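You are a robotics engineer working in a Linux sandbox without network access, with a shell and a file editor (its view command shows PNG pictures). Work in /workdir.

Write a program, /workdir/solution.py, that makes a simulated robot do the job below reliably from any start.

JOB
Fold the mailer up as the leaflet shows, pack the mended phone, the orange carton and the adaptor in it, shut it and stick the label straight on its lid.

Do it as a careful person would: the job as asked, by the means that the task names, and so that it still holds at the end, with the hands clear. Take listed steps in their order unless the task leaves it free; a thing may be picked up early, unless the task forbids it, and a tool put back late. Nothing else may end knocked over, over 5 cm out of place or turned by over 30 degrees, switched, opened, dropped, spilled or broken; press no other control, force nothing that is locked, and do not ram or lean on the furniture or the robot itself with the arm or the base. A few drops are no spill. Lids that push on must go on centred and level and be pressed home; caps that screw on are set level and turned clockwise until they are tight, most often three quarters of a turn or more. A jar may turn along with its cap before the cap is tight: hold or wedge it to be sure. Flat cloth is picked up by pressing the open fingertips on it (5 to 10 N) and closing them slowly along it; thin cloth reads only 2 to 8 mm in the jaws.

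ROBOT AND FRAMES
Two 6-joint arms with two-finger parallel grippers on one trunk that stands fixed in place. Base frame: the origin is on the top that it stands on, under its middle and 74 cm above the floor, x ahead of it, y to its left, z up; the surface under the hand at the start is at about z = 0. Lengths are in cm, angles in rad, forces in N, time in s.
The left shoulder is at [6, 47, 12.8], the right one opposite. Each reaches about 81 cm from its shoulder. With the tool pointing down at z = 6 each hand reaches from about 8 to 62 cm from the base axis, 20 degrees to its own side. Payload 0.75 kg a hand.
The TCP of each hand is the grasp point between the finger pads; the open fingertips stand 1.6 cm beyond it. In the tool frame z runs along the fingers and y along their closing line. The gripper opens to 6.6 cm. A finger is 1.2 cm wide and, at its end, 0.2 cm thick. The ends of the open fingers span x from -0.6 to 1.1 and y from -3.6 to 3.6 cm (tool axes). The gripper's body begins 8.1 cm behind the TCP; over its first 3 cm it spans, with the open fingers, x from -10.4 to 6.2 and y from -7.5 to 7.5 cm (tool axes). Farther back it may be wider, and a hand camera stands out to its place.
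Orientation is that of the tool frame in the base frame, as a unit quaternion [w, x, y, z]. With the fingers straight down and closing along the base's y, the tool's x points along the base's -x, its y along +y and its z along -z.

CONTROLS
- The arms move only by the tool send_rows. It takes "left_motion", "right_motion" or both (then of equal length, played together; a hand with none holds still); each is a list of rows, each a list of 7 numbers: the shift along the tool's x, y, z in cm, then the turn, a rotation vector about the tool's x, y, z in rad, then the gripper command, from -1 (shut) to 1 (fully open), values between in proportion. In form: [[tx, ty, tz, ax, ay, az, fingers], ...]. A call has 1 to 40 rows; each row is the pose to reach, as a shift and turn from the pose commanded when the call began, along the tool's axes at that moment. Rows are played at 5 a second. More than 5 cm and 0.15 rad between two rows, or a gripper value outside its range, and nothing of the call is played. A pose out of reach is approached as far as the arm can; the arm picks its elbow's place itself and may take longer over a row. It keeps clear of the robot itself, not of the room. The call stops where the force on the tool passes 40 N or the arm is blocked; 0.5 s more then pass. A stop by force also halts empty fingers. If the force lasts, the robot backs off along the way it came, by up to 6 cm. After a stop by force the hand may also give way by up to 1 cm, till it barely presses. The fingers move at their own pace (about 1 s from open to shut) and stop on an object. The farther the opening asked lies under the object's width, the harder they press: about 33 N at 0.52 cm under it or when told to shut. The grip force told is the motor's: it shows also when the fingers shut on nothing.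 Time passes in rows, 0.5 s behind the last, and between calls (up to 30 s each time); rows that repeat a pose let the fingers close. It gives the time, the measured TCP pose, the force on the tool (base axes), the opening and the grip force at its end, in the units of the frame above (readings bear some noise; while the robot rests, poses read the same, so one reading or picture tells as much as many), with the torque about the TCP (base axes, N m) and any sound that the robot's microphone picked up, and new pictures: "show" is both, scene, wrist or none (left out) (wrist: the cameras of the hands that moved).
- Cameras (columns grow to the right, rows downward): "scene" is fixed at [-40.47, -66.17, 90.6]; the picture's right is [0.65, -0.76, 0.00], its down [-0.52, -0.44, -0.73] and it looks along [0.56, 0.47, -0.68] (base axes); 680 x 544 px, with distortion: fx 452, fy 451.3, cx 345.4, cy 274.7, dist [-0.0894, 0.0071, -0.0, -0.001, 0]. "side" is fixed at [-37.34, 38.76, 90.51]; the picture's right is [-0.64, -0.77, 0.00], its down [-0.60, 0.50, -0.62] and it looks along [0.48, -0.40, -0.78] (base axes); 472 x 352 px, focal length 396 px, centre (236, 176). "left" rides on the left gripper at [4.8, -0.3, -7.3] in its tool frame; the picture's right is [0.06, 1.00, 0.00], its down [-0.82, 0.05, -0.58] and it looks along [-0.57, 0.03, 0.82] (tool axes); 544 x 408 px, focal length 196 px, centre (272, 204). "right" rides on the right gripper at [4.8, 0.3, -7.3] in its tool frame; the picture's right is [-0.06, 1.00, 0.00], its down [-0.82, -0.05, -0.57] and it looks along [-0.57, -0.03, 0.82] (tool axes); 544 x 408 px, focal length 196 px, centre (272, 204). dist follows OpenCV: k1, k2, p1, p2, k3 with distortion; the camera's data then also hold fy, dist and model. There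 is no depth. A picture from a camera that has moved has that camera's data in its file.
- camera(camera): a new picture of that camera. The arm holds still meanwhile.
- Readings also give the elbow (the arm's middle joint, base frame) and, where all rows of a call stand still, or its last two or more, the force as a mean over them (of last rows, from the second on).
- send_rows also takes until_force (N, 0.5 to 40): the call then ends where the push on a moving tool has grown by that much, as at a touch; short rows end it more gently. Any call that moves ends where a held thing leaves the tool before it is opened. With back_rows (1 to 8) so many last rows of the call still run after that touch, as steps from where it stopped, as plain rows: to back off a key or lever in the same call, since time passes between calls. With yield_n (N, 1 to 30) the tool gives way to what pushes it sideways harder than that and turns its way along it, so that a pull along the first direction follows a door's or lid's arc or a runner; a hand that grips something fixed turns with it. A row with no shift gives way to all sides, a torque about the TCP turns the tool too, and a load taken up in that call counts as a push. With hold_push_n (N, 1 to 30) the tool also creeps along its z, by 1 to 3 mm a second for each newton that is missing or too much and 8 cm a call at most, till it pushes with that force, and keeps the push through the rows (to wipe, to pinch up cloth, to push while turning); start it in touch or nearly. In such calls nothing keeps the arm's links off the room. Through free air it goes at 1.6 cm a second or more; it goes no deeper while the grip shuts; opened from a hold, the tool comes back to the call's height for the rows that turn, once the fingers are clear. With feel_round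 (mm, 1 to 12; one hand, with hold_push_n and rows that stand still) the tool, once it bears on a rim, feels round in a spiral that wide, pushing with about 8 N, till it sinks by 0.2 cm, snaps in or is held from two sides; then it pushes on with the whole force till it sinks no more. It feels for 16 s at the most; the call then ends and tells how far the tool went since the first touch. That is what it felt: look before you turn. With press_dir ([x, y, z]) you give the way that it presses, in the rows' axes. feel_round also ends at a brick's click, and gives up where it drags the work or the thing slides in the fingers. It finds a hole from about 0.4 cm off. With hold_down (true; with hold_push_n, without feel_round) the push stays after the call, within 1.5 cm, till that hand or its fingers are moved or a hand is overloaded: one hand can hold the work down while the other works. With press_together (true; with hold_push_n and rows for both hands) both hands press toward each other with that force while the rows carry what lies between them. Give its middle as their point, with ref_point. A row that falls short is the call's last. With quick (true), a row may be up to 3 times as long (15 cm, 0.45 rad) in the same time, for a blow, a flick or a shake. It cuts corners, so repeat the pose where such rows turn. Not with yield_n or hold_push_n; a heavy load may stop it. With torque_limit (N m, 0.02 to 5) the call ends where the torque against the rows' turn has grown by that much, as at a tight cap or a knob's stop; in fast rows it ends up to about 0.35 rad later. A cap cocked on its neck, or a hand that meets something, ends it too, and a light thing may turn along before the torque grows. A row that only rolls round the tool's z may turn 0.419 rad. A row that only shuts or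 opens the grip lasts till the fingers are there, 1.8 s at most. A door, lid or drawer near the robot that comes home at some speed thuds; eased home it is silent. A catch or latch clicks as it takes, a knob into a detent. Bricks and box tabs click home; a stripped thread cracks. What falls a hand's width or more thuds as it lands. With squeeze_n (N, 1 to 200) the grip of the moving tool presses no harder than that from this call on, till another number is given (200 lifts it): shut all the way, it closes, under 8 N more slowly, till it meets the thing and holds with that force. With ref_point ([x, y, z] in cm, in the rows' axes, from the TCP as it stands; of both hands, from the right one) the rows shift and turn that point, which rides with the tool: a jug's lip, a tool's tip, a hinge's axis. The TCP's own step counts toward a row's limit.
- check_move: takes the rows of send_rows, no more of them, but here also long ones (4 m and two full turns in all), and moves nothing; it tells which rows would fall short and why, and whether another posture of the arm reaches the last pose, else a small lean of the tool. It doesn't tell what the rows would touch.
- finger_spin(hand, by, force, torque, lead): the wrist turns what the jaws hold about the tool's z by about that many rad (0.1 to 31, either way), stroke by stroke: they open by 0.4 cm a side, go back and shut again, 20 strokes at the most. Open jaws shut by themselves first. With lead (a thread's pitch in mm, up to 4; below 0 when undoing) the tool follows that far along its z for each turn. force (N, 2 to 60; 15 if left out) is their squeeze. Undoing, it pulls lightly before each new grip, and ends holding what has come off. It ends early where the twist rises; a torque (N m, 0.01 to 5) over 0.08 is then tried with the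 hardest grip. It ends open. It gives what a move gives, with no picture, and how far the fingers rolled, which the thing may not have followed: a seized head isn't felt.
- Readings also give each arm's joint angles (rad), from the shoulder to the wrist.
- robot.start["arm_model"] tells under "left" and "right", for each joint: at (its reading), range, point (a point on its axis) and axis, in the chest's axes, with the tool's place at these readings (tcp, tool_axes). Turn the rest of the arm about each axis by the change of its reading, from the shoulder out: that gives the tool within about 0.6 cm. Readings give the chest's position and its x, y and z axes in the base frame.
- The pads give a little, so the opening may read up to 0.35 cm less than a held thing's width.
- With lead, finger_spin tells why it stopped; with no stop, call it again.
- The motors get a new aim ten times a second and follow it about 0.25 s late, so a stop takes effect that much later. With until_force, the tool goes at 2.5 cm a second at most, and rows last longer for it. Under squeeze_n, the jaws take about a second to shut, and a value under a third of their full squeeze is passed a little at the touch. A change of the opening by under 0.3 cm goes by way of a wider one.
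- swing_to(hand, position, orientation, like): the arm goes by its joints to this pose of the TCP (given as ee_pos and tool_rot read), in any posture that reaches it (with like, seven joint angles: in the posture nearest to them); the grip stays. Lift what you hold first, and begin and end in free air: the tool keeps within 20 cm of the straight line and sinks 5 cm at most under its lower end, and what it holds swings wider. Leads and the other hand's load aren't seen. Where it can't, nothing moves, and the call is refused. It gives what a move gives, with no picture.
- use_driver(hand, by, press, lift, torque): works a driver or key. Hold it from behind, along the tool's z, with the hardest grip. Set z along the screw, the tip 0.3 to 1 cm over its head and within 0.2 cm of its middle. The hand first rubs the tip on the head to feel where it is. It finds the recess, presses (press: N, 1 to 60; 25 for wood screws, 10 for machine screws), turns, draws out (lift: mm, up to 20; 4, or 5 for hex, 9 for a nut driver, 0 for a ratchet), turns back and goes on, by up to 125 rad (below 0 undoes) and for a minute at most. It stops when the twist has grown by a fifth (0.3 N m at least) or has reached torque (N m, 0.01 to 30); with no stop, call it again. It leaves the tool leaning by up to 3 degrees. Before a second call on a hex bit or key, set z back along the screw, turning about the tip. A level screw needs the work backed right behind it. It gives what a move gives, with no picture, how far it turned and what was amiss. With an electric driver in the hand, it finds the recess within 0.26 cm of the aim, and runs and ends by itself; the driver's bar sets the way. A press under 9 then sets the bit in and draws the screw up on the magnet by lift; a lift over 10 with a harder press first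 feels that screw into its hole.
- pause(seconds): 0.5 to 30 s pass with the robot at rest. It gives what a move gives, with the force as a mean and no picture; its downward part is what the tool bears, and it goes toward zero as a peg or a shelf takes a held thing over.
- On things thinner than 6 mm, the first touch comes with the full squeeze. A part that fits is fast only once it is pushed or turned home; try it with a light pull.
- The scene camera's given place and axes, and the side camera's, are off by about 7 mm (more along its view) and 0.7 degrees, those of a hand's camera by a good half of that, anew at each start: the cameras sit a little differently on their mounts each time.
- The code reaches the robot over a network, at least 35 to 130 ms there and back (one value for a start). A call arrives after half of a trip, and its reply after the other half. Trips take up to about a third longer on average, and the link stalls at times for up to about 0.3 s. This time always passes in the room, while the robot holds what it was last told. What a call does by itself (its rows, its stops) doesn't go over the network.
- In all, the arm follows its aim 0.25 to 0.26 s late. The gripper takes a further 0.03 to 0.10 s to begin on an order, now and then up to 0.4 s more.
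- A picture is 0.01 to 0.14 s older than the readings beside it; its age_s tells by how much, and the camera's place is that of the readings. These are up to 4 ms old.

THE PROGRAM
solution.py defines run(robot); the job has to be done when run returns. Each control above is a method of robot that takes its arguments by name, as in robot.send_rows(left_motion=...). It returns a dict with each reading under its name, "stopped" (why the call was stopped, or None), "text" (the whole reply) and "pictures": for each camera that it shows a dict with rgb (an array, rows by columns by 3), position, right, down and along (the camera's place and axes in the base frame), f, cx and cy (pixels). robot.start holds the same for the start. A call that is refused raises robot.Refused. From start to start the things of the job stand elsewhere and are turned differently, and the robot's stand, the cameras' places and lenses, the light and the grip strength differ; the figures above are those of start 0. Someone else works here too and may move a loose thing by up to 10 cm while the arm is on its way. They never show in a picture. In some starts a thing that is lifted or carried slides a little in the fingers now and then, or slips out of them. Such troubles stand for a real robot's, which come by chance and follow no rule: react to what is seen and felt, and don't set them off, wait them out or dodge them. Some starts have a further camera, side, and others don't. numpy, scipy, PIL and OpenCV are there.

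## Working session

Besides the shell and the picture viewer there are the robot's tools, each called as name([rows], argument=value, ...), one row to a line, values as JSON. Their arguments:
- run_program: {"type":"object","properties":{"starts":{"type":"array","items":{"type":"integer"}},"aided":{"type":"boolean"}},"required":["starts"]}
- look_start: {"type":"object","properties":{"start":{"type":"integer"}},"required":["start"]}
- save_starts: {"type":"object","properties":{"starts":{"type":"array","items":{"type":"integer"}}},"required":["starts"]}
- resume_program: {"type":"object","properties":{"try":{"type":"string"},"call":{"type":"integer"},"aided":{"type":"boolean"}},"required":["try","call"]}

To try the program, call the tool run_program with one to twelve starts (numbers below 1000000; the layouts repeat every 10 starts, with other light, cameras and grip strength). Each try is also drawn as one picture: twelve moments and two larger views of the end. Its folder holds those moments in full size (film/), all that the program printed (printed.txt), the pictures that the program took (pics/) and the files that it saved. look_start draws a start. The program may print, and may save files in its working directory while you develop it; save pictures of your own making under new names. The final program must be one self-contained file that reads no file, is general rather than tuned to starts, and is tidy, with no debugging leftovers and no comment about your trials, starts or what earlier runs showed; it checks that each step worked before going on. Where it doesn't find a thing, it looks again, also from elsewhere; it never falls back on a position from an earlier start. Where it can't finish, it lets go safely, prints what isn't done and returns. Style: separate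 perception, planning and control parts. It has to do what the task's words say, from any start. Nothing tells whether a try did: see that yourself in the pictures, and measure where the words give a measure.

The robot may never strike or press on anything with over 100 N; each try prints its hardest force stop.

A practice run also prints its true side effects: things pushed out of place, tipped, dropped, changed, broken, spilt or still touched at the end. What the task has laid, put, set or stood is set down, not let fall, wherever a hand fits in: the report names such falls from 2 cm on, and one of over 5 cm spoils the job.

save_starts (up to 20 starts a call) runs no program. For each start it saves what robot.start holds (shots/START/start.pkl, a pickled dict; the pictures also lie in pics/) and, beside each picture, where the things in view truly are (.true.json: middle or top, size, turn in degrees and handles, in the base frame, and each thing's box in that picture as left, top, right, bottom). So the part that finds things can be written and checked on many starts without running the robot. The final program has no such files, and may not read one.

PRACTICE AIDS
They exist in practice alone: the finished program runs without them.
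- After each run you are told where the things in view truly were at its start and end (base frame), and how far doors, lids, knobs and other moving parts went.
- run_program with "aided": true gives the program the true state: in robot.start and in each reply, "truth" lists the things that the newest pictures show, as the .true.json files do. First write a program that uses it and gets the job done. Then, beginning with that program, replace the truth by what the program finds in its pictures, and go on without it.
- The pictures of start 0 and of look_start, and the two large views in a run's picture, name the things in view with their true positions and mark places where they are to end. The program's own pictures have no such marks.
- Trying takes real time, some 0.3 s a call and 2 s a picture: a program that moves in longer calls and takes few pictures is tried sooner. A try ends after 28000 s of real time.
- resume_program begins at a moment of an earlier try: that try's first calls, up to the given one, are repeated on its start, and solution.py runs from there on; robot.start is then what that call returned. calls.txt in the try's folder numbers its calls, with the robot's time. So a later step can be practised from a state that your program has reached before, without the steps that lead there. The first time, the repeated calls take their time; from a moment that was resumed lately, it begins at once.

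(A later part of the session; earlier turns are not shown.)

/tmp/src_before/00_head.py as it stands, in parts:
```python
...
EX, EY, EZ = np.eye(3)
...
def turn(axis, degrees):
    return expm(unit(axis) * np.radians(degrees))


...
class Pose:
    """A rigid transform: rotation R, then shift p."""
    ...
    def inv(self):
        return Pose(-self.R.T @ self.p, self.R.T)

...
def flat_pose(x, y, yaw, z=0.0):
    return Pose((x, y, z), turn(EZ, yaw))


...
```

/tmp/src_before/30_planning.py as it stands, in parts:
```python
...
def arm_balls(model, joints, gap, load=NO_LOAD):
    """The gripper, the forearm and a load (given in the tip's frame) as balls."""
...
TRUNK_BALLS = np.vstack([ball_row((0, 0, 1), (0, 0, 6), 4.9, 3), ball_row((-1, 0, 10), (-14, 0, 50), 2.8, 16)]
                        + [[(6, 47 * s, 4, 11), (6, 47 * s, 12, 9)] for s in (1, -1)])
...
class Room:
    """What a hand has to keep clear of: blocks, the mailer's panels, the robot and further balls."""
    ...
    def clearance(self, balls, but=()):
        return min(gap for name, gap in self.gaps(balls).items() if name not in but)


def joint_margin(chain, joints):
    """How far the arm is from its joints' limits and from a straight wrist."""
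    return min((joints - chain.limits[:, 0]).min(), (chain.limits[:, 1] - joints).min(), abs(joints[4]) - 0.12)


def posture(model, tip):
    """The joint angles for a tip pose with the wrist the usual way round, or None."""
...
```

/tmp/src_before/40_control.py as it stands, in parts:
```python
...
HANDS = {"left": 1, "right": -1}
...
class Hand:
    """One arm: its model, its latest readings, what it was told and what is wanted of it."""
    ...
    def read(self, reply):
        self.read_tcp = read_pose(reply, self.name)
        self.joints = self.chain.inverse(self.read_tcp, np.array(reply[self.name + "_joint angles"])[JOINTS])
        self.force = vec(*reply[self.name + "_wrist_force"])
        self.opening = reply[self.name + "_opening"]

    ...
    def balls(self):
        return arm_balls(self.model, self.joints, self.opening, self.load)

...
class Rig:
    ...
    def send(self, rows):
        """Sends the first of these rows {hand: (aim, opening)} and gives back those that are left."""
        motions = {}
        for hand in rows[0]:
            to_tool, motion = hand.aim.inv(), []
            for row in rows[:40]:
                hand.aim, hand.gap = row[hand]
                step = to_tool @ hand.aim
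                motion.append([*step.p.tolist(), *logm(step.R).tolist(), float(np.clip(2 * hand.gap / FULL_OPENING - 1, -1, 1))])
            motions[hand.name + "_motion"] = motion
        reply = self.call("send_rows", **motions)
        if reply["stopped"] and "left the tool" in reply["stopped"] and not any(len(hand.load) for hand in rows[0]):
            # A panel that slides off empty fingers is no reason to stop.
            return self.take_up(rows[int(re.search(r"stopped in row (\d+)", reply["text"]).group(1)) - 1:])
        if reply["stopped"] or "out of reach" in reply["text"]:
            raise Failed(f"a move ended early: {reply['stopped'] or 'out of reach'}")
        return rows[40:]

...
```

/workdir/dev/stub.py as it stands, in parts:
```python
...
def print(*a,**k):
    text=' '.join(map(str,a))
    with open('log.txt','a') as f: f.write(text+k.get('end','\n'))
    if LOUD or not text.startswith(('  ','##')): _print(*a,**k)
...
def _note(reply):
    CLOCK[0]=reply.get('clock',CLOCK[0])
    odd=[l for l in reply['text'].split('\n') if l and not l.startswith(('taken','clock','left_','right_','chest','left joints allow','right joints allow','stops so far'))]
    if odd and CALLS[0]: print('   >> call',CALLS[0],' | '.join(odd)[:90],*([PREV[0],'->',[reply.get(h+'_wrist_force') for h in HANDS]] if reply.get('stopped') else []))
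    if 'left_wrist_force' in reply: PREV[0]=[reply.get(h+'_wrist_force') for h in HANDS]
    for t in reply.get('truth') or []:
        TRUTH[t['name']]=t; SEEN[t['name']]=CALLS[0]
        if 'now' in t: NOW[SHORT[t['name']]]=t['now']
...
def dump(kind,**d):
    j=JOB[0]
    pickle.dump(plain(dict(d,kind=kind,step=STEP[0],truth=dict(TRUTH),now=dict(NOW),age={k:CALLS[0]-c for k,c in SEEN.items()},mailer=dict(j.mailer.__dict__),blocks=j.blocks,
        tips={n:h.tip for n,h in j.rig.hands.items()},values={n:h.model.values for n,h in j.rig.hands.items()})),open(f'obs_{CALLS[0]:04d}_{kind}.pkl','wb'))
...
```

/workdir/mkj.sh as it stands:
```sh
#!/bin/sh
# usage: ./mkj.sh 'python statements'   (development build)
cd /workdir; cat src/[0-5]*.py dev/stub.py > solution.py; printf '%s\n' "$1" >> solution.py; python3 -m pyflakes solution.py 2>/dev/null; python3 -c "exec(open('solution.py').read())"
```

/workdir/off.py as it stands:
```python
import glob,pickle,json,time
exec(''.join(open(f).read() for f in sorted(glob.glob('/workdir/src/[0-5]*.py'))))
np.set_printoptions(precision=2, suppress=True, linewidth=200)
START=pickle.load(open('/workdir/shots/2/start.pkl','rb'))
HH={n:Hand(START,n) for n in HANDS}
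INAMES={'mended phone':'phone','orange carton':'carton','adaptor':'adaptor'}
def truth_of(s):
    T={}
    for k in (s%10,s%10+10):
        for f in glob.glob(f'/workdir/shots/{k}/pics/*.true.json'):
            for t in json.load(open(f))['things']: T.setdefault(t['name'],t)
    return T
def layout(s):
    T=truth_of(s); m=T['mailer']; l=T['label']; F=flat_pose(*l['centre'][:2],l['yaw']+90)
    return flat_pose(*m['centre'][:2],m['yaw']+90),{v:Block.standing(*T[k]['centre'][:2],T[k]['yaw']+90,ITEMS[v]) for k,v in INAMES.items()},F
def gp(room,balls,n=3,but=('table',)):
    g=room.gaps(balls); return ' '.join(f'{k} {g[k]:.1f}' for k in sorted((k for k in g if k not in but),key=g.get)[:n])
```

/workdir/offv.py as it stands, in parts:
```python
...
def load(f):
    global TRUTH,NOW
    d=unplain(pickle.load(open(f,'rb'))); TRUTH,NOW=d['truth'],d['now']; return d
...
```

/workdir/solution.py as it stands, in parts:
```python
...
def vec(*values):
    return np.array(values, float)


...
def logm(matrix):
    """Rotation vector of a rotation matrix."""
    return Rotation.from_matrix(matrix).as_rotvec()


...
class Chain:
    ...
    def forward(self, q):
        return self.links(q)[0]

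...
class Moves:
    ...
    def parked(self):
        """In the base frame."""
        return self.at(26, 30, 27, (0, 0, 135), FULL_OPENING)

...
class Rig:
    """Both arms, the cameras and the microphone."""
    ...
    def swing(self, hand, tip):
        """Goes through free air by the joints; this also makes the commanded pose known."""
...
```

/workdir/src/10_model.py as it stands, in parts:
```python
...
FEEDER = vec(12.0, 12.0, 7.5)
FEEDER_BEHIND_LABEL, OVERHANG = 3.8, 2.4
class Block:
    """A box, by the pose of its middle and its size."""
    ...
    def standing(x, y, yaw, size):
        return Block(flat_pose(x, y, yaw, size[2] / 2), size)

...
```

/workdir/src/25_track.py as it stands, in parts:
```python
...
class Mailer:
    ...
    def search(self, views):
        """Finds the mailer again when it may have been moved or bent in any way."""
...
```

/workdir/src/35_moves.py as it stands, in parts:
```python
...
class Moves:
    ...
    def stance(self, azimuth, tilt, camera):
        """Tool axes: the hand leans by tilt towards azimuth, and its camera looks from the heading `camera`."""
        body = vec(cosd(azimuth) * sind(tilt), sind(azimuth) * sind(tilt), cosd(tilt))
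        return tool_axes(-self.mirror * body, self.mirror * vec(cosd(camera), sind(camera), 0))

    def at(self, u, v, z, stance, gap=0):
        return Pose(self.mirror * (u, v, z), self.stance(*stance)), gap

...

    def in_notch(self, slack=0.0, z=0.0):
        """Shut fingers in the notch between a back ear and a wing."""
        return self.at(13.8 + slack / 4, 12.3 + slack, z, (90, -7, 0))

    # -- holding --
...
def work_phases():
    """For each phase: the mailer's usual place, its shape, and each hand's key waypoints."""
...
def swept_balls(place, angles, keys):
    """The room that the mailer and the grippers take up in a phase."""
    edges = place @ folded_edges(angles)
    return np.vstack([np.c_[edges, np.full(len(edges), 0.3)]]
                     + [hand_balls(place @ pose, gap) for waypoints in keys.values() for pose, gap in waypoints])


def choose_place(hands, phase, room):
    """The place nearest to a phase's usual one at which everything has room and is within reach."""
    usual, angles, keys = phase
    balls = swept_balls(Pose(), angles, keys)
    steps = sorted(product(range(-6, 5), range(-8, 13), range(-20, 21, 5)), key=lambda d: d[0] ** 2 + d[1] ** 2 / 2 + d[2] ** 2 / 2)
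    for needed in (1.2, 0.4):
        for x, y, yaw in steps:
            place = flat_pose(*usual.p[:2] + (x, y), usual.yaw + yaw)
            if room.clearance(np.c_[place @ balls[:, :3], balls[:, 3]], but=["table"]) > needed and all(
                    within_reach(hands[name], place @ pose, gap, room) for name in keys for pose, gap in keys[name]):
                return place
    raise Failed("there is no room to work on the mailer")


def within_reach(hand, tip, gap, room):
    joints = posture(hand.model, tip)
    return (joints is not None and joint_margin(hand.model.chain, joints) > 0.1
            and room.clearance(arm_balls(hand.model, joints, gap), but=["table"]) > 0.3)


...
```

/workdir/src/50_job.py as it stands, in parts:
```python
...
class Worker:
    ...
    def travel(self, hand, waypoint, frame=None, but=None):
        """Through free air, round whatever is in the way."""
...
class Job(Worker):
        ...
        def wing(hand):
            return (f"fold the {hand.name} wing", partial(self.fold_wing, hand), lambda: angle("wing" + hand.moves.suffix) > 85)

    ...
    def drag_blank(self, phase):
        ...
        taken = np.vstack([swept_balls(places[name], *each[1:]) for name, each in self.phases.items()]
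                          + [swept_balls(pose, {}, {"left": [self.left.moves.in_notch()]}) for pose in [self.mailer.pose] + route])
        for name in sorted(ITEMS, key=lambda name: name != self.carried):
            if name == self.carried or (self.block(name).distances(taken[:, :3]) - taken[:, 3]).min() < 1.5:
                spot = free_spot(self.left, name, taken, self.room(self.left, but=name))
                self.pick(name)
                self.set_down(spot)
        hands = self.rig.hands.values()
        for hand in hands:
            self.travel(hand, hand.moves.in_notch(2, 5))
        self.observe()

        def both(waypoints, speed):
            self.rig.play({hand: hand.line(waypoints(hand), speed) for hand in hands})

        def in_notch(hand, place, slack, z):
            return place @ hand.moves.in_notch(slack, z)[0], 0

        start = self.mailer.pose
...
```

```bash
cd /workdir && cat > /tmp/p1.py <<'EOF'
exec(open('/workdir/off.py').read())
S,out=pickle.load(open('/workdir/runs/106_start114/probe.pkl','rb'))
H={n:Hand(S,n) for n in HANDS}
xs=np.linspace(26,0,39); data=[]
import collections
why=collections.Counter()
for name,k,y,z,R,g,text in out:
    m=re.search(r'\(row (\d+): ([^;]*);',text)
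    if not m: why['none']+=1; continue
    why[m.group(2)]+=1
    if 'body' not in m.group(2): continue
    r=int(m.group(1))
    if r==1: continue
    sb=float(re.search(r'short by ([\d.]+)',text).group(1))
    tip=Pose((xs[r-1]+min(sb,.68),y,z),R); h=H[name]; q=posture(h.model,tip)
    if q is None: continue
    B=arm_balls(h.model,q,(g+1)*3.3); D=cdist(B[:,:3],TRUNK_BALLS[:,:3])-B[:,3:]-TRUNK_BALLS[:,3]
    i,j=np.unravel_index(D.argmin(),D.shape); data.append((name,k,tip,g,q))
    print(name[0],k,g,tip.p.round(1),'gap %.1f'%D.min(),'ball',i,(tip.inv()@B[i,:3]).round(1),'trunk',j,TRUNK_BALLS[j,:3].round(0))
print(why)
pickle.dump([(n,k,t.p,t.R,g,q) for n,k,t,g,q in data],open('/tmp/bound.pkl','wb'))
EOF
python3 /tmp/p1.py | sort -k2,2n -k1,1 | cut -c1-110 | awk 'NR%2==0' | head -100
```

```text
l 0 -1.0 [ 8.9  0.5 12.3] gap -0.2 ball 47 [ -8.4  -0.6 -14. ] trunk 8 [-5.  0. 23.]
l 0 -1.0 [13.  -2.6  9.4] gap -0.4 ball 28 [ -0.9  -6.1 -11.2] trunk 4 [-2.  0. 13.]
l 0 0.0 [11.4 -7.7 11.4] gap -0.6 ball 45 [  0.  -0. -22.] trunk 9 [-6.  0. 26.]
l 0 1.0 [ 7.3 10.7  5.4] gap 0.5 ball 47 [ -8.4  -0.6 -14. ] trunk 6 [-4.  0. 18.]
l 0 1.0 [14.2 -4.1  8.1] gap -0.2 ball 34 [  1.4  -6.1 -11.2] trunk 2 [0. 0. 6.]
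l 0 1.0 [17.1 -7.9  2.6] gap -0.0 ball 34 [  1.4  -6.1 -11.2] trunk 2 [0. 0. 6.]
r 0 -1.0 [11.6 -1.1 11.1] gap -0.1 ball 33 [ -0.9   6.1 -11.2] trunk 5 [-3.  0. 15.]
r 0 0.0 [ 6.2 -9.  11.4] gap 0.5 ball 48 [ -8.4   0.6 -14. ] trunk 8 [-5.  0. 23.]
r 0 0.0 [11.9 -7.   9.4] gap 0.3 ball 48 [ -8.4   0.6 -14. ] trunk 6 [-4.  0. 18.]
r 0 1.0 [ 8.9 -3.3  1. ] gap 0.4 ball 12 [-1.   4.4 -4.8] trunk 0 [0. 0. 1.]
r 0 1.0 [10.3 -3.9  5. ] gap -0.0 ball 48 [ -8.4   0.6 -14. ] trunk 6 [-4.  0. 18.]
r 0 1.0 [12.7  7.5  9.2] gap -0.1 ball 33 [ -0.9   6.1 -11.2] trunk 4 [-2.  0. 13.]
l 1 -1.0 [20.5  1.5  3.6] gap -1.3 ball 48 [ -8.4   0.6 -14. ] trunk 2 [0. 0. 6.]
l 1 0.0 [17.6  8.   4.5] gap -0.3 ball 48 [ -8.4   0.6 -14. ] trunk 2 [0. 0. 6.]
l 1 0.0 [19.8 -6.8  5.3] gap -0.6 ball 47 [ -8.4  -0.6 -14. ] trunk 2 [0. 0. 6.]
l 1 0.0 [22.3 -3.4  0.7] gap 0.4 ball 47 [ -8.4  -0.6 -14. ] trunk 2 [0. 0. 6.]
l 1 1.0 [19.8  5.   3.5] gap -0.2 ball 48 [ -8.4   0.6 -14. ] trunk 2 [0. 0. 6.]
r 1 -1.0 [11.2 -8.7  4.5] gap 0.4 ball 28 [ -0.9  -6.1 -11.2] trunk 2 [0. 0. 6.]
r 1 -1.0 [17.7 -4.2  0.2] gap 0.7 ball 47 [ -8.4  -0.6 -14. ] trunk 2 [0. 0. 6.]
r 1 0.0 [ 6.8 -6.9  3.8] gap 1.1 ball 17 [-1.3 -3.1 -6.4] trunk 2 [0. 0. 6.]
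r 1 0.0 [16.8  0.9 12.8] gap 0.5 ball 48 [ -8.4   0.6 -14. ] trunk 6 [-4.  0. 18.]
r 1 0.0 [19.2 -5.3  3.1] gap -0.1 ball 47 [ -8.4  -0.6 -14. ] trunk 2 [0. 0. 6.]
r 1 1.0 [17.8  1.5 12.8] gap 0.4 ball 47 [ -8.4  -0.6 -14. ] trunk 5 [-3.  0. 15.]
l 2 -1.0 [ 2.5 11.5  1.5] gap 0.3 ball 47 [ -8.4  -0.6 -14. ] trunk 4 [-2.  0. 13.]
l 2 -1.0 [10.2  6.6  2.5] gap 0.6 ball 28 [ -0.9  -6.1 -11.2] trunk 2 [0. 0. 6.]
l 2 0.0 [ 4.  -5.6  7.1] gap -1.1 ball 34 [  1.4  -6.1 -11.2] trunk 6 [-4.  0. 18.]
l 2 0.0 [ 9.6 -1.8  3.8] gap 0.3 ball 28 [ -0.9  -6.1 -11.2] trunk 4 [-2.  0. 13.]
l 2 1.0 [10.3 -2.4  2.7] gap -0.8 ball 21 [ 1.4 -4.7 -6.4] trunk 2 [0. 0. 6.]
l 2 1.0 [9.6 2.  2.6] gap -0.3 ball 13 [-1.  -4.4 -4.8] trunk 2 [0. 0. 6.]
r 2 -1.0 [ 0.3 -5.8 13.8] gap -0.3 ball 48 [ -8.4   0.6 -14. ] trunk 10 [-7.  0. 29.]
r 2 -1.0 [ 8.2  0.7 12. ] gap -0.4 ball 39 [  1.4   6.1 -11.2] trunk 7 [-4.  0. 21.]
r 2 -1.0 [4.8 7.  3.8] gap 0.2 ball 41 [ 5.2 -0.  -9.7] trunk 4 [-2.  0. 13.]
r 2 0.0 [7.5 5.9 4.1] gap 0.3 ball 39 [  1.4   6.1 -11.2] trunk 4 [-2.  0. 13.]
r 2 1.0 [ 8.9 -3.5  7.2] gap 0.1 ball 33 [ -0.9   6.1 -11.2] trunk 5 [-3.  0. 15.]
l 3 -1.0 [10.9  7.   9. ] gap 0.2 ball 33 [ -0.9   6.1 -11.2] trunk 5 [-3.  0. 15.]
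l 3 -1.0 [18.9  0.7 10.7] gap 0.3 ball 48 [ -8.4   0.6 -14. ] trunk 4 [-2.  0. 13.]
l 3 0.0 [20.4  3.   2.7] gap 0.1 ball 48 [ -8.4   0.6 -14. ] trunk 2 [0. 0. 6.]
l 3 1.0 [11.6 -6.3  9.7] gap -0.3 ball 49 [  1.   -3.5 -22.3] trunk 9 [-6.  0. 26.]
l 3 1.0 [16.4 -7.4  1.7] gap 0.9 ball 50 [  2.3  -7.  -22.7] trunk 6 [-4.  0. 18.]
l 3 1.0 [17.4 -1.1 13.9] gap 0.5 ball 47 [ -8.4  -0.6 -14. ] trunk 6 [-4.  0. 18.]
r 3 -1.0 [ 6.  -9.2 12.5] gap 0.2 ball 28 [ -0.9  -6.1 -11.2] trunk 7 [-4.  0. 21.]
r 3 -1.0 [14.4  4.2 10.7] gap 0.5 ball 48 [ -8.4   0.6 -14. ] trunk 5 [-3.  0. 15.]
r 3 -1.0 [18.1 -8.5  6.4] gap -0.1 ball 47 [ -8.4  -0.6 -14. ] trunk 2 [0. 0. 6.]
r 3 0.0 [10.6 -7.9  6.2] gap -0.2 ball 45 [  0.   0. -22.] trunk 7 [-4.  0. 21.]
r 3 1.0 [10.9 -9.8  4.7] gap 0.2 ball 28 [ -0.9  -6.1 -11.2] trunk 2 [0. 0. 6.]
r 3 1.0 [17.   4.3 10.9] gap 0.4 ball 48 [ -8.4   0.6 -14. ] trunk 5 [-3.  0. 15.]
l 4 -1.0 [15.  -5.8  8.7] gap 1.1 ball 50 [  7.2   0.9 -21.8] trunk 8 [-5.  0. 23.]
l 4 -1.0 [19.6 -2.1  3.9] gap -0.8 ball 45 [  0.  -0. -22.] trunk 5 [-3.  0. 15.]
l 4 0.0 [16.4 -0.7  4.6] gap -1.7 ball 34 [  1.4  -6.1 -11.2] trunk 2 [0. 0. 6.]
l 4 1.0 [ 9.6 11.9 13.3] gap -0.6 ball 47 [ -8.4  -0.6 -14. ] trunk 6 [-4.  0. 18.]
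l 4 1.0 [13.6 -0.3 14. ] gap -1.1 ball 45 [  0.  -0. -22.] trunk 10 [-7.  0. 29.]
l 4 1.0 [18.5  0.5  0.6] gap -0.0 ball 28 [ -0.9  -6.1 -11.2] trunk 2 [0. 0. 6.]
r 4 -1.0 [15.  -9.1  2.5] gap -1.1 ball 48 [ -8.4   0.6 -14. ] trunk 2 [0. 0. 6.]
r 4 0.0 [12.6 -9.   9.1] gap -0.5 ball 48 [ -8.4   0.6 -14. ] trunk 5 [-3.  0. 15.]
r 4 0.0 [14.2  3.6  9.8] gap -1.0 ball 45 [  0.   0. -22.] trunk 8 [-5.  0. 23.]
r 4 0.0 [18.2  4.   0.5] gap 0.0 ball 49 [  3.   -1.6 -22.8] trunk 5 [-3.  0. 15.]
r 4 1.0 [13.  -1.  12.3] gap -0.8 ball 45 [  0.  -0. -22.] trunk 9 [-6.  0. 26.]
r 4 1.0 [16.4 -7.4  0.2] gap -0.3 ball 48 [ -8.4   0.6 -14. ] trunk 2 [0. 0. 6.]
l 5 -1.0 [22.6 -3.1  2. ] gap 0.2 ball 47 [ -8.4  -0.6 -14. ] trunk 2 [0. 0. 6.]
l 5 0.0 [16.4  3.8  1.8] gap 0.3 ball 48 [ -8.4   0.6 -14. ] trunk 2 [0. 0. 6.]
l 5 1.0 [ 2.7  9.  11.5] gap -1.0 ball 39 [  1.4   6.1 -11.2] trunk 7 [-4.  0. 21.]
l 5 1.0 [18.5 -0.9  8.9] gap 0.6 ball 48 [ -8.4   0.6 -14. ] trunk 4 [-2.  0. 13.]
l 5 1.0 [19.8 -0.2  1.9] gap -0.0 ball 48 [ -8.4   0.6 -14. ] trunk 2 [0. 0. 6.]
r 5 0.0 [17.1  0.5  6.9] gap 0.6 ball 48 [ -8.4   0.6 -14. ] trunk 4 [-2.  0. 13.]
r 5 0.0 [21.9  0.4  0.2] gap 0.1 ball 48 [ -8.4   0.6 -14. ] trunk 2 [0. 0. 6.]
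r 5 1.0 [ 5.8  7.8 11. ] gap -1.1 ball 49 [  0.6   3.5 -22.5] trunk 10 [-7.  0. 29.]
r 5 1.0 [12.7  1.6  6.8] gap -1.0 ball 48 [ -8.4   0.6 -14. ] trunk 4 [-2.  0. 13.]
l 6 -1.0 [10.9  5.9  9.7] gap -0.1 ball 28 [ -0.9  -6.1 -11.2] trunk 5 [-3.  0. 15.]
l 6 -1.0 [17.1  3.2  0.2] gap 0.3 ball 28 [ -0.9  -6.1 -11.2] trunk 2 [0. 0. 6.]
l 6 0.0 [10.1  8.7 10.6] gap -0.0 ball 47 [ -8.4  -0.6 -14. ] trunk 7 [-4.  0. 21.]
l 6 0.0 [13.7  1.8 13.8] gap -1.2 ball 45 [  0.   0. -22.] trunk 9 [-6.  0. 26.]
l 6 0.0 [6.2 9.4 4.4] gap 0.3 ball 47 [ -8.4  -0.6 -14. ] trunk 6 [-4.  0. 18.]
l 6 1.0 [18.2  3.4  1.3] gap -0.0 ball 28 [ -0.9  -6.1 -11.2] trunk 2 [0. 0. 6.]
r 6 -1.0 [10.3 -8.   3.4] gap 0.5 ball 48 [ -8.4   0.6 -14. ] trunk 5 [-3.  0. 15.]
r 6 0.0 [13.   6.5  5.3] gap 0.7 ball 49 [  2.8  -2.1 -22.6] trunk 8 [-5.  0. 23.]
r 6 1.0 [ 2.7 -9.  12.4] gap 0.2 ball 48 [ -8.4   0.6 -14. ] trunk 9 [-6.  0. 26.]
r 6 1.0 [15.7 -2.   2.8] gap -1.8 ball 39 [  1.4   6.1 -11.2] trunk 2 [0. 0. 6.]
r 6 1.0 [15.7 -5.4  5.2] gap -0.9 ball 33 [ -0.9   6.1 -11.2] trunk 2 [0. 0. 6.]
l 7 -1.0 [8.9 0.6 5.9] gap 2.2 ball 28 [ -0.9  -6.1 -11.2] trunk 5 [-3.  0. 15.]
l 7 0.0 [ 7.5 -1.7 12.5] gap -0.1 ball 28 [ -0.9  -6.1 -11.2] trunk 7 [-4.  0. 21.]
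l 7 0.0 [8.9 2.5 1.2] gap 1.8 ball 13 [-1.  -2.8 -4.8] trunk 2 [0. 0. 6.]
l 7 1.0 [ 8.7 -6.5  3.4] gap -0.7 ball 21 [ 1.4 -4.7 -6.4] trunk 2 [0. 0. 6.]
r 7 -1.0 [ 5.5 -2.6 11.5] gap 0.3 ball 33 [ -0.9   6.1 -11.2] trunk 7 [-4.  0. 21.]
r 7 -1.0 [12.3  6.7  0.6] gap -1.1 ball 39 [  1.4   6.1 -11.2] trunk 2 [0. 0. 6.]
r 7 0.0 [ 2.7 -2.9 12.3] gap 0.8 ball 0 [ 0.   1.8 -0.4] trunk 4 [-2.  0. 13.]
r 7 0.0 [10.1 -1.9  2.6] gap 1.2 ball 16 [-1.3  3.1 -6.4] trunk 2 [0. 0. 6.]
r 7 1.0 [9.4 4.4 6.6] gap -0.1 ball 39 [  1.4   6.1 -11.2] trunk 5 [-3.  0. 15.]
l 8 0.0 [6.2 4.5 1.2] gap 0.8 ball 15 [ 1.1 -2.8 -4.8] trunk 2 [0. 0. 6.]
r 8 -1.0 [ 3.4 -1.1  8.4] gap -0.8 ball 1 [ 0.  -0.2 -0.4] trunk 2 [0. 0. 6.]
r 8 0.0 [ 1.9 -6.1  6.3] gap 0.1 ball 0 [ 0.   1.8 -0.4] trunk 2 [0. 0. 6.]
r 8 0.0 [ 4.1  4.5 11.5] gap -0.6 ball 41 [ 5.2  0.  -9.7] trunk 6 [-4.  0. 18.]
r 8 0.0 [4.8 1.4 4.9] gap -1.2 ball 6 [ 0.6  2.2 -2.2] trunk 2 [0. 0. 6.]
r 8 1.0 [ 0.7 -0.1 12.2] gap -0.2 ball 14 [ 1.1  4.4 -4.8] trunk 6 [-4.  0. 18.]
```

```bash
cd /workdir && cat src/[0-5]*.py > solution.py; cat >> solution.py <<'EOF'
import pickle
def run(robot):
    rig=Rig(robot); np.set_printoptions(precision=2,suppress=True)
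    for h in rig.hands.values(): rig.swing(h,h.moves.parked()[0])
    h=rig.hands['right']; print(h.chain.limits.T, h.joints)
    for base in (vec(.5,0.2,1.2,0,0,0),vec(.5,0.2,1.2,0.8,0,0)):
      for q6 in np.arange(-3.0,3.01,0.25):
        qs=[base+vec(0,0,0,0,q5,q6) for q5 in np.linspace(1.0,h.chain.limits[4,1]-.01,39)]
        rows=[]
        for q in qs:
            s=h.aim.inv()@h.chain.forward(q); rows.append([*s.p.tolist(),*logm(s.R).tolist(),1.0])
        t=robot.check_move(right_motion=rows)['text']; m=re.search(r'\(row (\d+): ([^;]*);',t)
        print(base[3],q6,m and (round(qs[int(m.group(1))-1][4],2),m.group(2)[-22:]))
EOF
```

```text
(no output)
```

run_program(starts=[114], aided=true)

```text
start 114: the program ran to its end; ended at 6 s after 52 calls; force stops 0; side effects: none; picture: runs/107_start114/film.png
truly, at the start (base frame, cm): mailer middle [17.5, -6.2, 0.2], turned -90.0 degrees; mended phone middle [5.6, 23.2, 0.8], turned -80.0 degrees; mailer inside top [17.9, -6.2, 0.3], turned -90.0 degrees; orange carton middle [15.2, 32.7, 0.8], turned -48.0 degrees; adaptor middle [33.2, 15.6, 1.1], turned -78.0 degrees; label middle [29.4, -33.5, 7.5], turned -90.0 degrees; mailer lid middle [36.8, -6.2, 0.2], turned to -0.0 degrees (shut 90.0, open 0.0); mailer back wall middle [27.3, -6.2, 0.2], turned to -0.0 degrees (shut 90.0, open 0.0); mailer tuck flap middle [46.0, -6.2, 0.2], turned to -0.0 degrees (shut 90.0, open 0.0); mailer left lid wing middle [36.8, 5.7, 0.2], turned to 0.0 degrees (shut 90.0, open 0.0); mailer right lid wing middle [36.8, -18.0, 0.2], turned to 0.0 degrees (shut 90.0, open 0.0); mailer left back ear middle [27.1, 6.6, 0.2], turned to 0.0 degrees (shut 90.0, open 0.0); mailer right back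 ear middle [27.1, -18.9, 0.2], turned to 0.0 degrees (shut 90.0, open 0.0); mailer left inner wall middle [17.6, 15.5, 0.2], turned to 0.0 degrees (shut 90.0, open 0.0); mailer left outer wall middle [17.6, 7.7, 0.2], turned to 0.0 degrees (shut 90.0, open 0.0); mailer right outer wall middle [17.5, -20.1, 0.2], turned to 0.0 degrees (shut 90.0, open 0.0)
truly, at the end (base frame, cm): mailer middle [17.5, -6.2, 0.2], turned -90.0 degrees; mended phone middle [5.6, 23.2, 0.8], turned -80.0 degrees; mailer inside top [17.9, -6.2, 0.3], turned -90.0 degrees; orange carton middle [15.2, 32.7, 0.8], turned -48.0 degrees; adaptor middle [33.2, 15.6, 1.1], turned -78.0 degrees; label middle [29.4, -33.5, 7.5], turned -90.0 degrees; label feeder middle [33.2, -33.4, 3.8], turned -90.0 degrees; mailer right inner wall middle [17.5, -27.8, 0.2], turned to 0.0 degrees (shut 90.0, open 0.0); mailer right wall top middle [17.5, -23.9, 0.2], turned to 0.0 degrees (shut 90.0, open 0.0); mailer right back ear middle [27.1, -18.9, 0.2], turned to 0.0 degrees (shut 90.0, open 0.0); mailer right outer wall middle [17.5, -20.1, 0.2], turned to 0.0 degrees (shut 90.0, open 0.0); mailer right lid wing middle [36.8, -18.0, 0.2], turned to 0.0 degrees (shut 90.0, open 0.0); mailer left inner wall middle [17.6, 15.5, 0.2], turned to 0.0 degrees (shut 90.0, open 0.0); mailer left wall top middle [17.6, 11.6, 0.2], turned to 0.0 degrees (shut 90.0, open 0.0); mailer right front ear middle [8.0, -18.9, 0.2], turned to -0.0 degrees (shut 90.0, open 0.0); mailer left back ear middle [27.1, 6.6, 0.2], turned to 0.0 degrees (shut 90.0, open 0.0)
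truly, parts that move: mailer lid turns from 90 (shut) to 0 (open) degrees: -0 at the start, -0 to -0 on the way, -0 at the end; mailer back wall turns from 90 (shut) to 0 (open) degrees: -0 at the start, -0 to -0 on the way, -0 at the end; mailer tuck flap turns from 90 (shut) to 0 (open) degrees: -0 at the start, -0 to -0 on the way, -0 at the end; mailer left lid wing turns from 90 (shut) to 0 (open) degrees: 0 at the start, 0 to 0 on the way, 0 at the end; mailer right lid wing turns from 90 (shut) to 0 (open) degrees: 0 at the start, 0 to 0 on the way, 0 at the end; mailer left back ear turns from 90 (shut) to 0 (open) degrees: 0 at the start, 0 to 0 on the way, 0 at the end; mailer right back ear turns from 90 (shut) to 0 (open) degrees: 0 at the start, 0 to 0 on the way, 0 at the end; mailer left inner wall turns from 90 (shut) to 0 (open) degrees: 0 at the start, 0 to 0 on the way, 0 at the end
[[-3.05 -1.82  0.03 -3.05 -1.83 -3.05]
 [ 3.05  1.22  3.11  3.05  2.2   3.05]] [ 0.71 -0.3   1.69 -0.    1.75 -0.08]
0.0 -3.0 None
0.0 -2.75 None
0.0 -2.5 None
0.0 -2.25 None
0.0 -2.0 None
0.0 -1.75 None
0.0 -1.5 None
0.0 -1.25 None
0.0 -1.0 None
0.0 -0.75 None
0.0 -0.5 None
0.0 -0.25 None
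0.0 0.0 None
0.0 0.25 None
0.0 0.5 None
0.0 0.75 None
0.0 1.0 None
0.0 1.25 None
0.0 1.5 None
0.0 1.75 None
0.0 2.0 None
0.0 2.25 None
0.0 2.5 None
0.0 2.75 None
0.0 3.0 (np.float64(1.0), '(1 is at the shoulder)')
0.8 -3.0 None
0.8 -2.75 None
0.8 -2.5 None
0.8 -2.25 None
0.8 -2.0 None
0.8 -1.75 None
0.8 -1.5 None
0.8 -1.25 None
0.8 -1.0 None
0.8 -0.75 None
0.8 -0.5 None
0.8 -0.25 None
0.8 0.0 None
0.8 0.25 None
0.8 0.5 None
0.8 0.75 None
0.8 1.0 None
0.8 1.25 None
0.8 1.5 None
0.8 1.75 None
0.8 2.0 None
0.8 2.25 None
0.8 2.5 None
0.8 2.75 (np.float64(1.0), '(1 is at the shoulder)')
0.8 3.0 (np.float64(1.0), '(1 is at the shoulder)')
```

```bash
cd /workdir && sed -i "s/' | '.join(odd)\[:90\]/' | '.join(odd)[:200]/" dev/stub.py && ./mkj.sh "
RESUME='105_start114/state_03.pkl'; LOUD=True
_send=Rig.send
def send(self,rows):
    try: return _send(self,rows)
    except Failed:
        for h in rows[0]:
            q=h.joints
            for r in rows[:10]:
                q=h.chain.inverse(r[h][0],q); print(h.name,q,r[h][0].p)
            print('now',h.joints,h.model.values)
        raise
Rig.send=send
def EXP(job):
    try: job.crease_front_wall()
    except Failed as e: print(e)
    job.stand_back(False); job.mailer.search(job.look_all())
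    try: job.fold_back_wall()
    except Failed as e: print(e)
"
```

```text
(no output)
```

resume_program(try="105_start114", call=97, aided=true)

```text
start 114: the program ran to its end; ended at 191 s after 31 calls; force stops 0; side effects: send box is still touched; picture: runs/108_start114/film.png
truly, at the start (base frame, cm): mailer middle [17.5, -6.2, 0.2], turned -90.0 degrees; mended phone middle [5.6, 23.2, 0.8], turned -80.0 degrees; mailer inside top [17.9, -6.2, 0.3], turned -90.0 degrees; orange carton middle [15.2, 32.7, 0.8], turned -48.0 degrees; adaptor middle [33.2, 15.6, 1.1], turned -78.0 degrees; label middle [29.4, -33.5, 7.5], turned -90.0 degrees; mailer lid middle [36.8, -6.2, 0.2], turned to -0.0 degrees (shut 90.0, open 0.0); mailer back wall middle [27.3, -6.2, 0.2], turned to -0.0 degrees (shut 90.0, open 0.0); mailer tuck flap middle [46.0, -6.2, 0.2], turned to -0.0 degrees (shut 90.0, open 0.0); mailer left lid wing middle [36.8, 5.7, 0.2], turned to 0.0 degrees (shut 90.0, open 0.0); mailer right lid wing middle [36.8, -18.0, 0.2], turned to 0.0 degrees (shut 90.0, open 0.0); mailer left back ear middle [27.1, 6.6, 0.2], turned to 0.0 degrees (shut 90.0, open 0.0); mailer right back ear middle [27.1, -18.9, 0.2], turned to 0.0 degrees (shut 90.0, open 0.0); mailer left inner wall middle [17.6, 15.5, 0.2], turned to 0.0 degrees (shut 90.0, open 0.0); mailer left outer wall middle [17.6, 7.7, 0.2], turned to 0.0 degrees (shut 90.0, open 0.0); mailer right outer wall middle [17.5, -20.1, 0.2], turned to 0.0 degrees (shut 90.0, open 0.0)
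truly, at the end (base frame, cm): mailer middle [26.0, -0.2, 0.2], turned -95.0 degrees; mended phone middle [29.8, 33.7, 0.8], turned 61.0 degrees; mailer inside top [26.4, -0.3, 0.3], turned -95.0 degrees; orange carton middle [15.2, 32.7, 0.8], turned -48.0 degrees; adaptor middle [36.7, 39.6, 1.1], turned -104.0 degrees; label middle [29.4, -33.5, 7.5], turned -90.0 degrees; mailer front wall middle [16.7, 0.6, 1.7], turned to 25.7 degrees (shut 90.0, open 0.0); mailer left lid wing middle [45.8, 9.9, 3.4], turned to 0.1 degrees (shut 90.0, open 0.0); mailer right front ear middle [15.6, -12.1, 1.6], turned to 0.0 degrees (shut 90.0, open 0.0); mailer right outer wall middle [24.7, -14.1, 0.2], turned to 0.0 degrees (shut 90.0, open 0.0); mailer left back ear middle [36.5, 11.6, 1.0], turned to 0.0 degrees (shut 90.0, open 0.0); mailer right wall top middle [24.3, -17.9, 0.2], turned to 0.1 degrees (shut 90.0, open 0.0); mailer back wall middle [35.5, -1.1, 1.1], turned to 14.6 degrees (shut 90.0, open 0.0); mailer right back ear middle [34.2, -13.8, 1.0], turned to 0.3 degrees (shut 90.0, open 0.0); mailer right inner wall middle [24.0, -21.7, 0.2], turned to 0.0 degrees (shut 90.0, open 0.0); mailer left front ear middle [17.9, 13.3, 1.6], turned to -0.0 degrees (shut 90.0, open 0.0)
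truly, parts that move: mailer lid turns from 90 (shut) to 0 (open) degrees: -0 at the start, -1 to 0.3 on the way, -0.8 at the end; mailer back wall turns from 90 (shut) to 0 (open) degrees: -0 at the start, -0 to 52.6 on the way, 14.6 at the end; mailer tuck flap turns from 90 (shut) to 0 (open) degrees: -0 at the start, -0 to 0.1 on the way, 0.1 at the end; mailer left lid wing turns from 90 (shut) to 0 (open) degrees: 0 at the start, 0 to 0.1 on the way, 0.1 at the end; mailer right lid wing turns from 90 (shut) to 0 (open) degrees: 0 at the start, 0 to 0.2 on the way, 0.2 at the end; mailer left back ear turns from 90 (shut) to 0 (open) degrees: 0 at the start, -0.5 to 0.1 on the way, 0 at the end; mailer right back ear turns from 90 (shut) to 0 (open) degrees: 0 at the start, 0 to 0.5 on the way, 0.3 at the end; mailer left inner wall turns from 90 (shut) to 0 (open) degrees: 0 at the start, -0.1 to 0 on the way, -0.1 at the end
   >> call 106 right hand out of reach, approached as far as the arm can: row 6 (row 6: the arm would meet the robot's body; short by 0.4 cm and 0.0 rad)
right [ 1.57  0.08  2.16 -1.09  0.69  0.68] [17.43 -6.88  9.44]
right [ 1.61  0.12  2.19 -1.12  0.71  0.76] [16.02 -7.45  7.23]
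right [ 1.65  0.16  2.19 -1.15  0.72  0.83] [14.92 -7.32  5.94]
right [ 1.67  0.2   2.2  -1.2   0.7   0.92] [14.13 -7.13  4.33]
right [ 1.73  0.2   2.17 -1.15  0.75  0.92] [12.15 -6.49  5.14]
right [ 1.79  0.21  2.14 -1.11  0.8   0.93] [10.13 -6.35  5.48]
right [ 1.79  0.15  2.13 -1.07  0.82  0.85] [10.14 -6.29  7.98]
right [ 1.79  0.11  2.11 -1.02  0.85  0.78] [10.19 -6.38  9.67]
right [ 1.79  0.07  2.09 -0.98  0.88  0.72] [10.23 -6.47 11.36]
right [ 1.75  0.02  2.07 -0.94  0.9   0.63] [11.61 -6.69 13.37]
now [ 1.78  0.21  2.16 -1.11  0.78  0.92] [-0.01 -0.    0.    0.04 -0.02  0.04  0.05 -0.07 -0.32 -0.   -0.01 -0.37  0.08  0.02 -0.   -0.01  0.  ]
a move ended early: out of reach
  c118 [26.   -0.18] -5 t15 back=15 front=26 base=15  [s12] ERR [0.11 0.06] -0.0 
  c124 [26.   -0.18] -5 t15   [t12] ERR [0.17 0.04] -0.0 
   >> call 128 right hand out of reach, approached as far as the arm can: row 1 (row 1: the arm would meet the robot's body; short by 2.8 cm and 0.122 rad)
right [ 1.52  0.47  1.86 -0.86  0.91 -0.84] [19.94 -5.08  0.41]
right [ 1.52  0.47  1.86 -0.86  0.91 -0.84] [19.94 -5.08  0.41]
now [ 1.52  0.45  1.85 -0.99  0.93 -0.85] [-0.01 -0.    0.    0.04 -0.02  0.04  0.05 -0.07 -0.32 -0.   -0.01 -0.37  0.08  0.02 -0.   -0.01  0.  ]
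a move ended early: out of reach
```

```bash
cd /workdir && cat > /tmp/p2.py <<'EOF'
exec(open('/workdir/off.py').read())
S,out=pickle.load(open('/workdir/runs/106_start114/probe.pkl','rb'))
h=Hand(S,'right')
for q,g in (([1.79,0.21,2.14,-1.11,0.8,0.93],3),([1.79,0.15,2.13,-1.07,0.82,0.85],3),([1.52,0.47,1.86,-0.86,0.91,-0.84],5),([1.52,0.45,1.85,-0.99,0.93,-0.85],5)):
    q=vec(*q); B=arm_balls(h.model,q,g); D=cdist(B[:,:3],TRUNK_BALLS[:,:3])-B[:,3:]-TRUNK_BALLS[:,3]; tip=h.model.tip(q)
    for n in np.argsort(D.min(1))[:3]:
        j=D[n].argmin(); print(tip.p,'gap %.1f'%D[n,j],n,(tip.inv()@B[n,:3]).round(1),B[n,:3],TRUNK_BALLS[j,:3])
    print()
print(S['chest position'], S['arm_model']['right']['point'])
EOF
python3 /tmp/p2.py; python3 - <<'EOF'
import cv2,numpy as np
a=cv2.imread('/workdir/runs/105_start114/pics/144_side.png'); b=cv2.imread('/workdir/runs/105_start114/pics/146_right.png'); c=cv2.imread('/workdir/runs/105_start114/pics/143_scene.png')
cv2.imwrite('/workdir/pics/a.png',np.hstack([cv2.resize(a[60:240,140:380],(720,540),interpolation=cv2.INTER_CUBIC),cv2.resize(c[100:340,100:340],(540,540),interpolation=cv2.INTER_CUBIC)]))
EOF
```

```text
[11.06 -5.85  4.27] gap 0.2 48 [ -8.4   0.6 -14. ] [ 0.78 -3.83 16.81] [-2.73  0.   15.33]
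[11.06 -5.85  4.27] gap 1.1 47 [ -8.4  -0.6 -14. ] [ 1.73 -3.88 17.54] [-2.73  0.   15.33]
[11.06 -5.85  4.27] gap 2.7 16 [-1.3  2.9 -6.4] [ 4.8  -7.14  7.52] [0. 0. 6.]

[11.01 -5.76  6.61] gap 0.8 48 [ -8.4   0.6 -14. ] [ 0.67 -4.05 19.14] [-3.6  0.  18. ]
[11.01 -5.76  6.61] gap 1.7 47 [ -8.4  -0.6 -14. ] [ 1.62 -4.08 19.87] [-3.6  0.  18. ]
[11.01 -5.76  6.61] gap 3.4 16 [-1.3  2.9 -6.4] [ 4.77 -7.19  9.83] [0. 0. 6.]

[21.25 -5.16 -0.86] gap -0.0 47 [ -8.4  -0.6 -14. ] [ 6.31 -3.59  5.55] [0. 0. 6.]
[21.25 -5.16 -0.86] gap 0.5 48 [ -8.4   0.6 -14. ] [ 6.14 -4.76  5.33] [0. 0. 6.]
[21.25 -5.16 -0.86] gap 2.9 46 [ -5.   -0.  -14.3] [ 8.72 -4.93  7.64] [0. 0. 6.]

[22.87 -3.76  1.7 ] gap 0.8 47 [ -8.4  -0.6 -14. ] [ 7.24 -3.51  6.46] [0. 0. 6.]
[22.87 -3.76  1.7 ] gap 1.3 48 [ -8.4   0.6 -14. ] [ 7.19 -4.68  6.23] [0. 0. 6.]
[22.87 -3.76  1.7 ] gap 3.8 46 [ -5.    0.  -14.3] [ 9.51 -4.67  8.8 ] [0. 0. 6.]

[-0.0, -0.02, 12.82] [[6.0, -47.0, -4.8], [6.0, -47.0, 0.0], [6.0, -47.0, 0.0], [18.13, -29.68, 22.1], [29.39, -13.62, 26.02], [35.01, -5.59, 27.98], [34.91, -5.73, 17.5]]
```

View /workdir/pics/a.png

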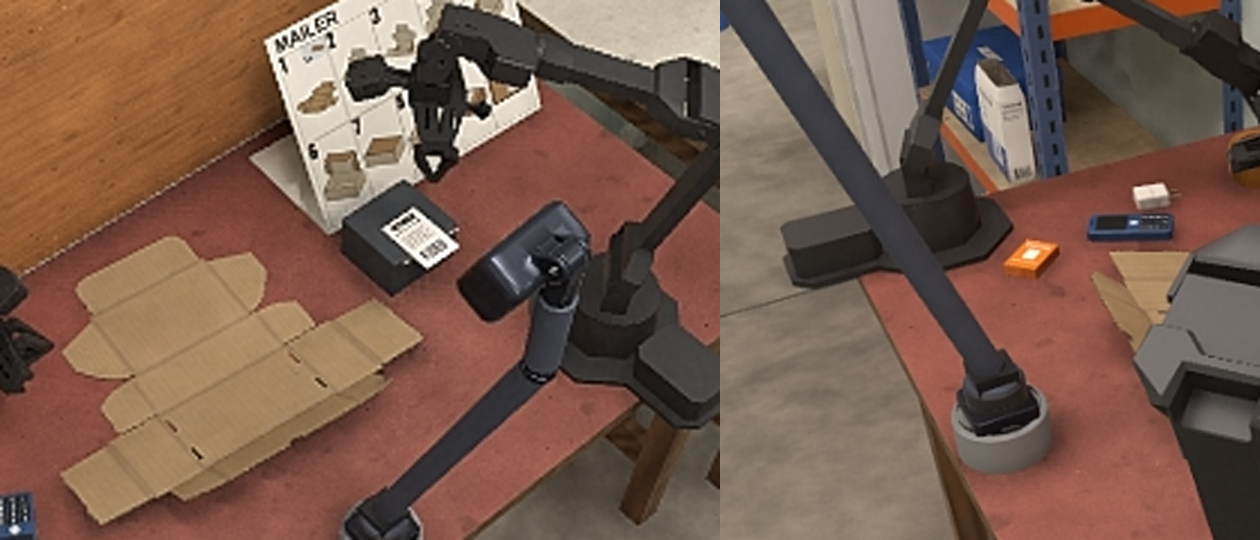

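```bash
cd /workdir && python3 - <<'EOF'
import re
def sub(f,a,b,n=1):
    s=open(f).read(); assert s.count(a)>=1,(f,a); open(f,'w').write(s.replace(a,b) if n==0 else s.replace(a,b,n))
sub('src/35_moves.py','''    def in_notch(self, slack=0.0, z=0.0):
        """Shut fingers in the notch between a back ear and a wing."""
        return self.at(13.8 + slack / 4, 12.3 + slack, z, (90, -7, 0))
''','''    def in_notch(self, slack=0.0, z=0.0, lean=0):
        """Shut fingers in the notch between a back ear and a wing. Leaning to the front, they reach farther."""
        return Pose(self.mirror * (13.8 + slack / 4, 12.3 + slack, z), turn(EY, -lean) @ self.stance(90, -7, 0)), 0
''')
sub('src/35_moves.py','''    for needed in (1.2, 0.4):
        for x, y, yaw in steps:
            place = flat_pose(*usual.p[:2] + (x, y), usual.yaw + yaw)
            if room.clearance(np.c_[place @ balls[:, :3], balls[:, 3]], but=["table"]) > needed and all(
                    within_reach(hands[name], place @ pose, gap, room) for name in keys for pose, gap in keys[name]):
                return place
''','''    for from_things, from_robot in ((1.2, 2.6), (0.8, 2), (0.4, 1.2), (0.4, 0.4)):
        for x, y, yaw in steps:
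            place = flat_pose(*usual.p[:2] + (x, y), usual.yaw + yaw)
            gaps = room.gaps(np.c_[place @ balls[:, :3], balls[:, 3]])
            if gaps["robot"] > from_robot and min(gaps[name] for name in room.blocks) > from_things and all(
                    within_reach(hands[name], place @ pose, gap, room) for name in keys for pose, gap in keys[name]):
                return place
''')
sub('src/40_control.py','''        if reply["stopped"] or "out of reach" in reply["text"]:
            raise''','''        short = re.search(r"as far as the arm can: row ([\\d, ]+)", reply["text"])
        if reply["stopped"] or (short and str(len(rows[:40])) in re.findall(r"\\d+", short.group(1))):
            raise''')
sub('src/50_job.py','''        for hand in hands:
            self.travel(hand, hand.moves.in_notch(2, 5))
''','''        leans = {hand: next((lean for lean in (0, 10, 20) if within_reach(
            hand, self.mailer.pose @ hand.moves.in_notch(0, 5, lean)[0], 0, fixed)), 30) for hand in hands}
        for hand in hands:
            self.travel(hand, hand.moves.in_notch(2, 5, leans[hand]))
''')
sub('src/50_job.py','hand.moves.in_notch(slack, z)[0], 0','hand.moves.in_notch(slack, z, leans[hand])[0], 0')
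EOF
cat > /tmp/p3.py <<'EOF'
exec(open('/workdir/off.py').read())
ph=work_phases()
for s in range(10):
    P,items,F=layout(s); mid=F@vec(FEEDER_BEHIND_LABEL-OVERHANG/2,0,0)
    room=Room({'feeder':Block.standing(*mid[:2],F.yaw,FEEDER+(OVERHANG,0,0))}); t=time.time(); msg=''
    for n,p in ph.items():
        pl=choose_place(HH,p,room); B=swept_balls(pl,*p[1:])
        jm=min(joint_margin(HH[h].chain,posture(HH[h].model,pl@w[0])) for h in p[2] for w in p[2][h])
        msg+=f' | {pl.p[:2]} {pl.yaw:.0f} {gp(room,B,2)} jm {jm:.2f}'
    leans=[next((l for l in (0,10,20) if within_reach(h,P@h.moves.in_notch(0,5,l)[0],0,room)),30) for h in HH.values()]
    print(s,msg,leans,f'{time.time()-t:.1f}s')
EOF
python3 /tmp/p3.py
```

```text
0  | [24. -4.] 0 leaflet 1.8 robot 2.8 jm 0.29 | [23.  5.] 0 robot 3.7 leaflet 4.1 jm 0.35 | [28.  2.] 0 robot 3.6 board 4.9 jm 0.46 [0, 0] 0.3s
1  | [24. -4.] 0 leaflet 1.8 robot 2.8 jm 0.29 | [23.  5.] 0 robot 3.7 leaflet 4.1 jm 0.35 | [28.  2.] 0 robot 3.6 board 4.9 jm 0.46 [0, 0] 0.3s
2  | [24. -4.] 0 leaflet 1.8 robot 2.8 jm 0.29 | [23.  5.] 0 robot 3.7 leaflet 4.1 jm 0.35 | [28.  2.] 0 robot 3.6 board 4.9 jm 0.46 [0, 0] 0.3s
3  | [24. -4.] 0 leaflet 1.8 robot 2.8 jm 0.29 | [23.  5.] 0 robot 3.7 leaflet 4.1 jm 0.35 | [28.  2.] 0 robot 3.6 board 4.9 jm 0.46 [0, 0] 0.3s
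4  | [23. -1.] 5 tape 0.9 feeder 1.3 jm 0.14 | [23.  7.] 0 feeder 1.2 robot 3.3 jm 0.33 | [28.  2.] 0 robot 3.6 board 4.9 jm 0.46 [0, 0] 6.4s
5  | [25. -3.] 0 feeder 1.4 leaflet 1.9 jm 0.23 | [24.  9.] 0 feeder 1.4 robot 3.1 jm 0.33 | [28.  2.] 0 robot 3.6 board 4.9 jm 0.46 [0, 0] 3.4s
6  | [24. -4.] 0 leaflet 1.8 robot 2.8 jm 0.29 | [23.  5.] 0 robot 3.7 leaflet 4.1 jm 0.35 | [28.  2.] 0 robot 3.6 board 4.9 jm 0.46 [0, 0] 0.3s
7  | [24. -4.] 0 leaflet 1.8 robot 2.8 jm 0.29 | [23.  5.] 0 feeder 2.0 robot 3.7 jm 0.35 | [28.  2.] 0 robot 3.6 board 4.9 jm 0.46 [0, 0] 0.2s
8  | [24. -4.] 0 leaflet 1.8 robot 2.8 jm 0.29 | [23.  5.] 0 robot 3.7 leaflet 4.1 jm 0.35 | [28.  2.] 0 robot 3.6 board 4.9 jm 0.46 [0, 0] 0.2s
9  | [24. -4.] 0 leaflet 1.8 feeder 2.1 jm 0.29 | [23.  5.] 0 feeder 3.0 robot 3.7 jm 0.35 | [28.  2.] 0 robot 3.6 board 4.9 jm 0.46 [10, 0] 0.3s
```

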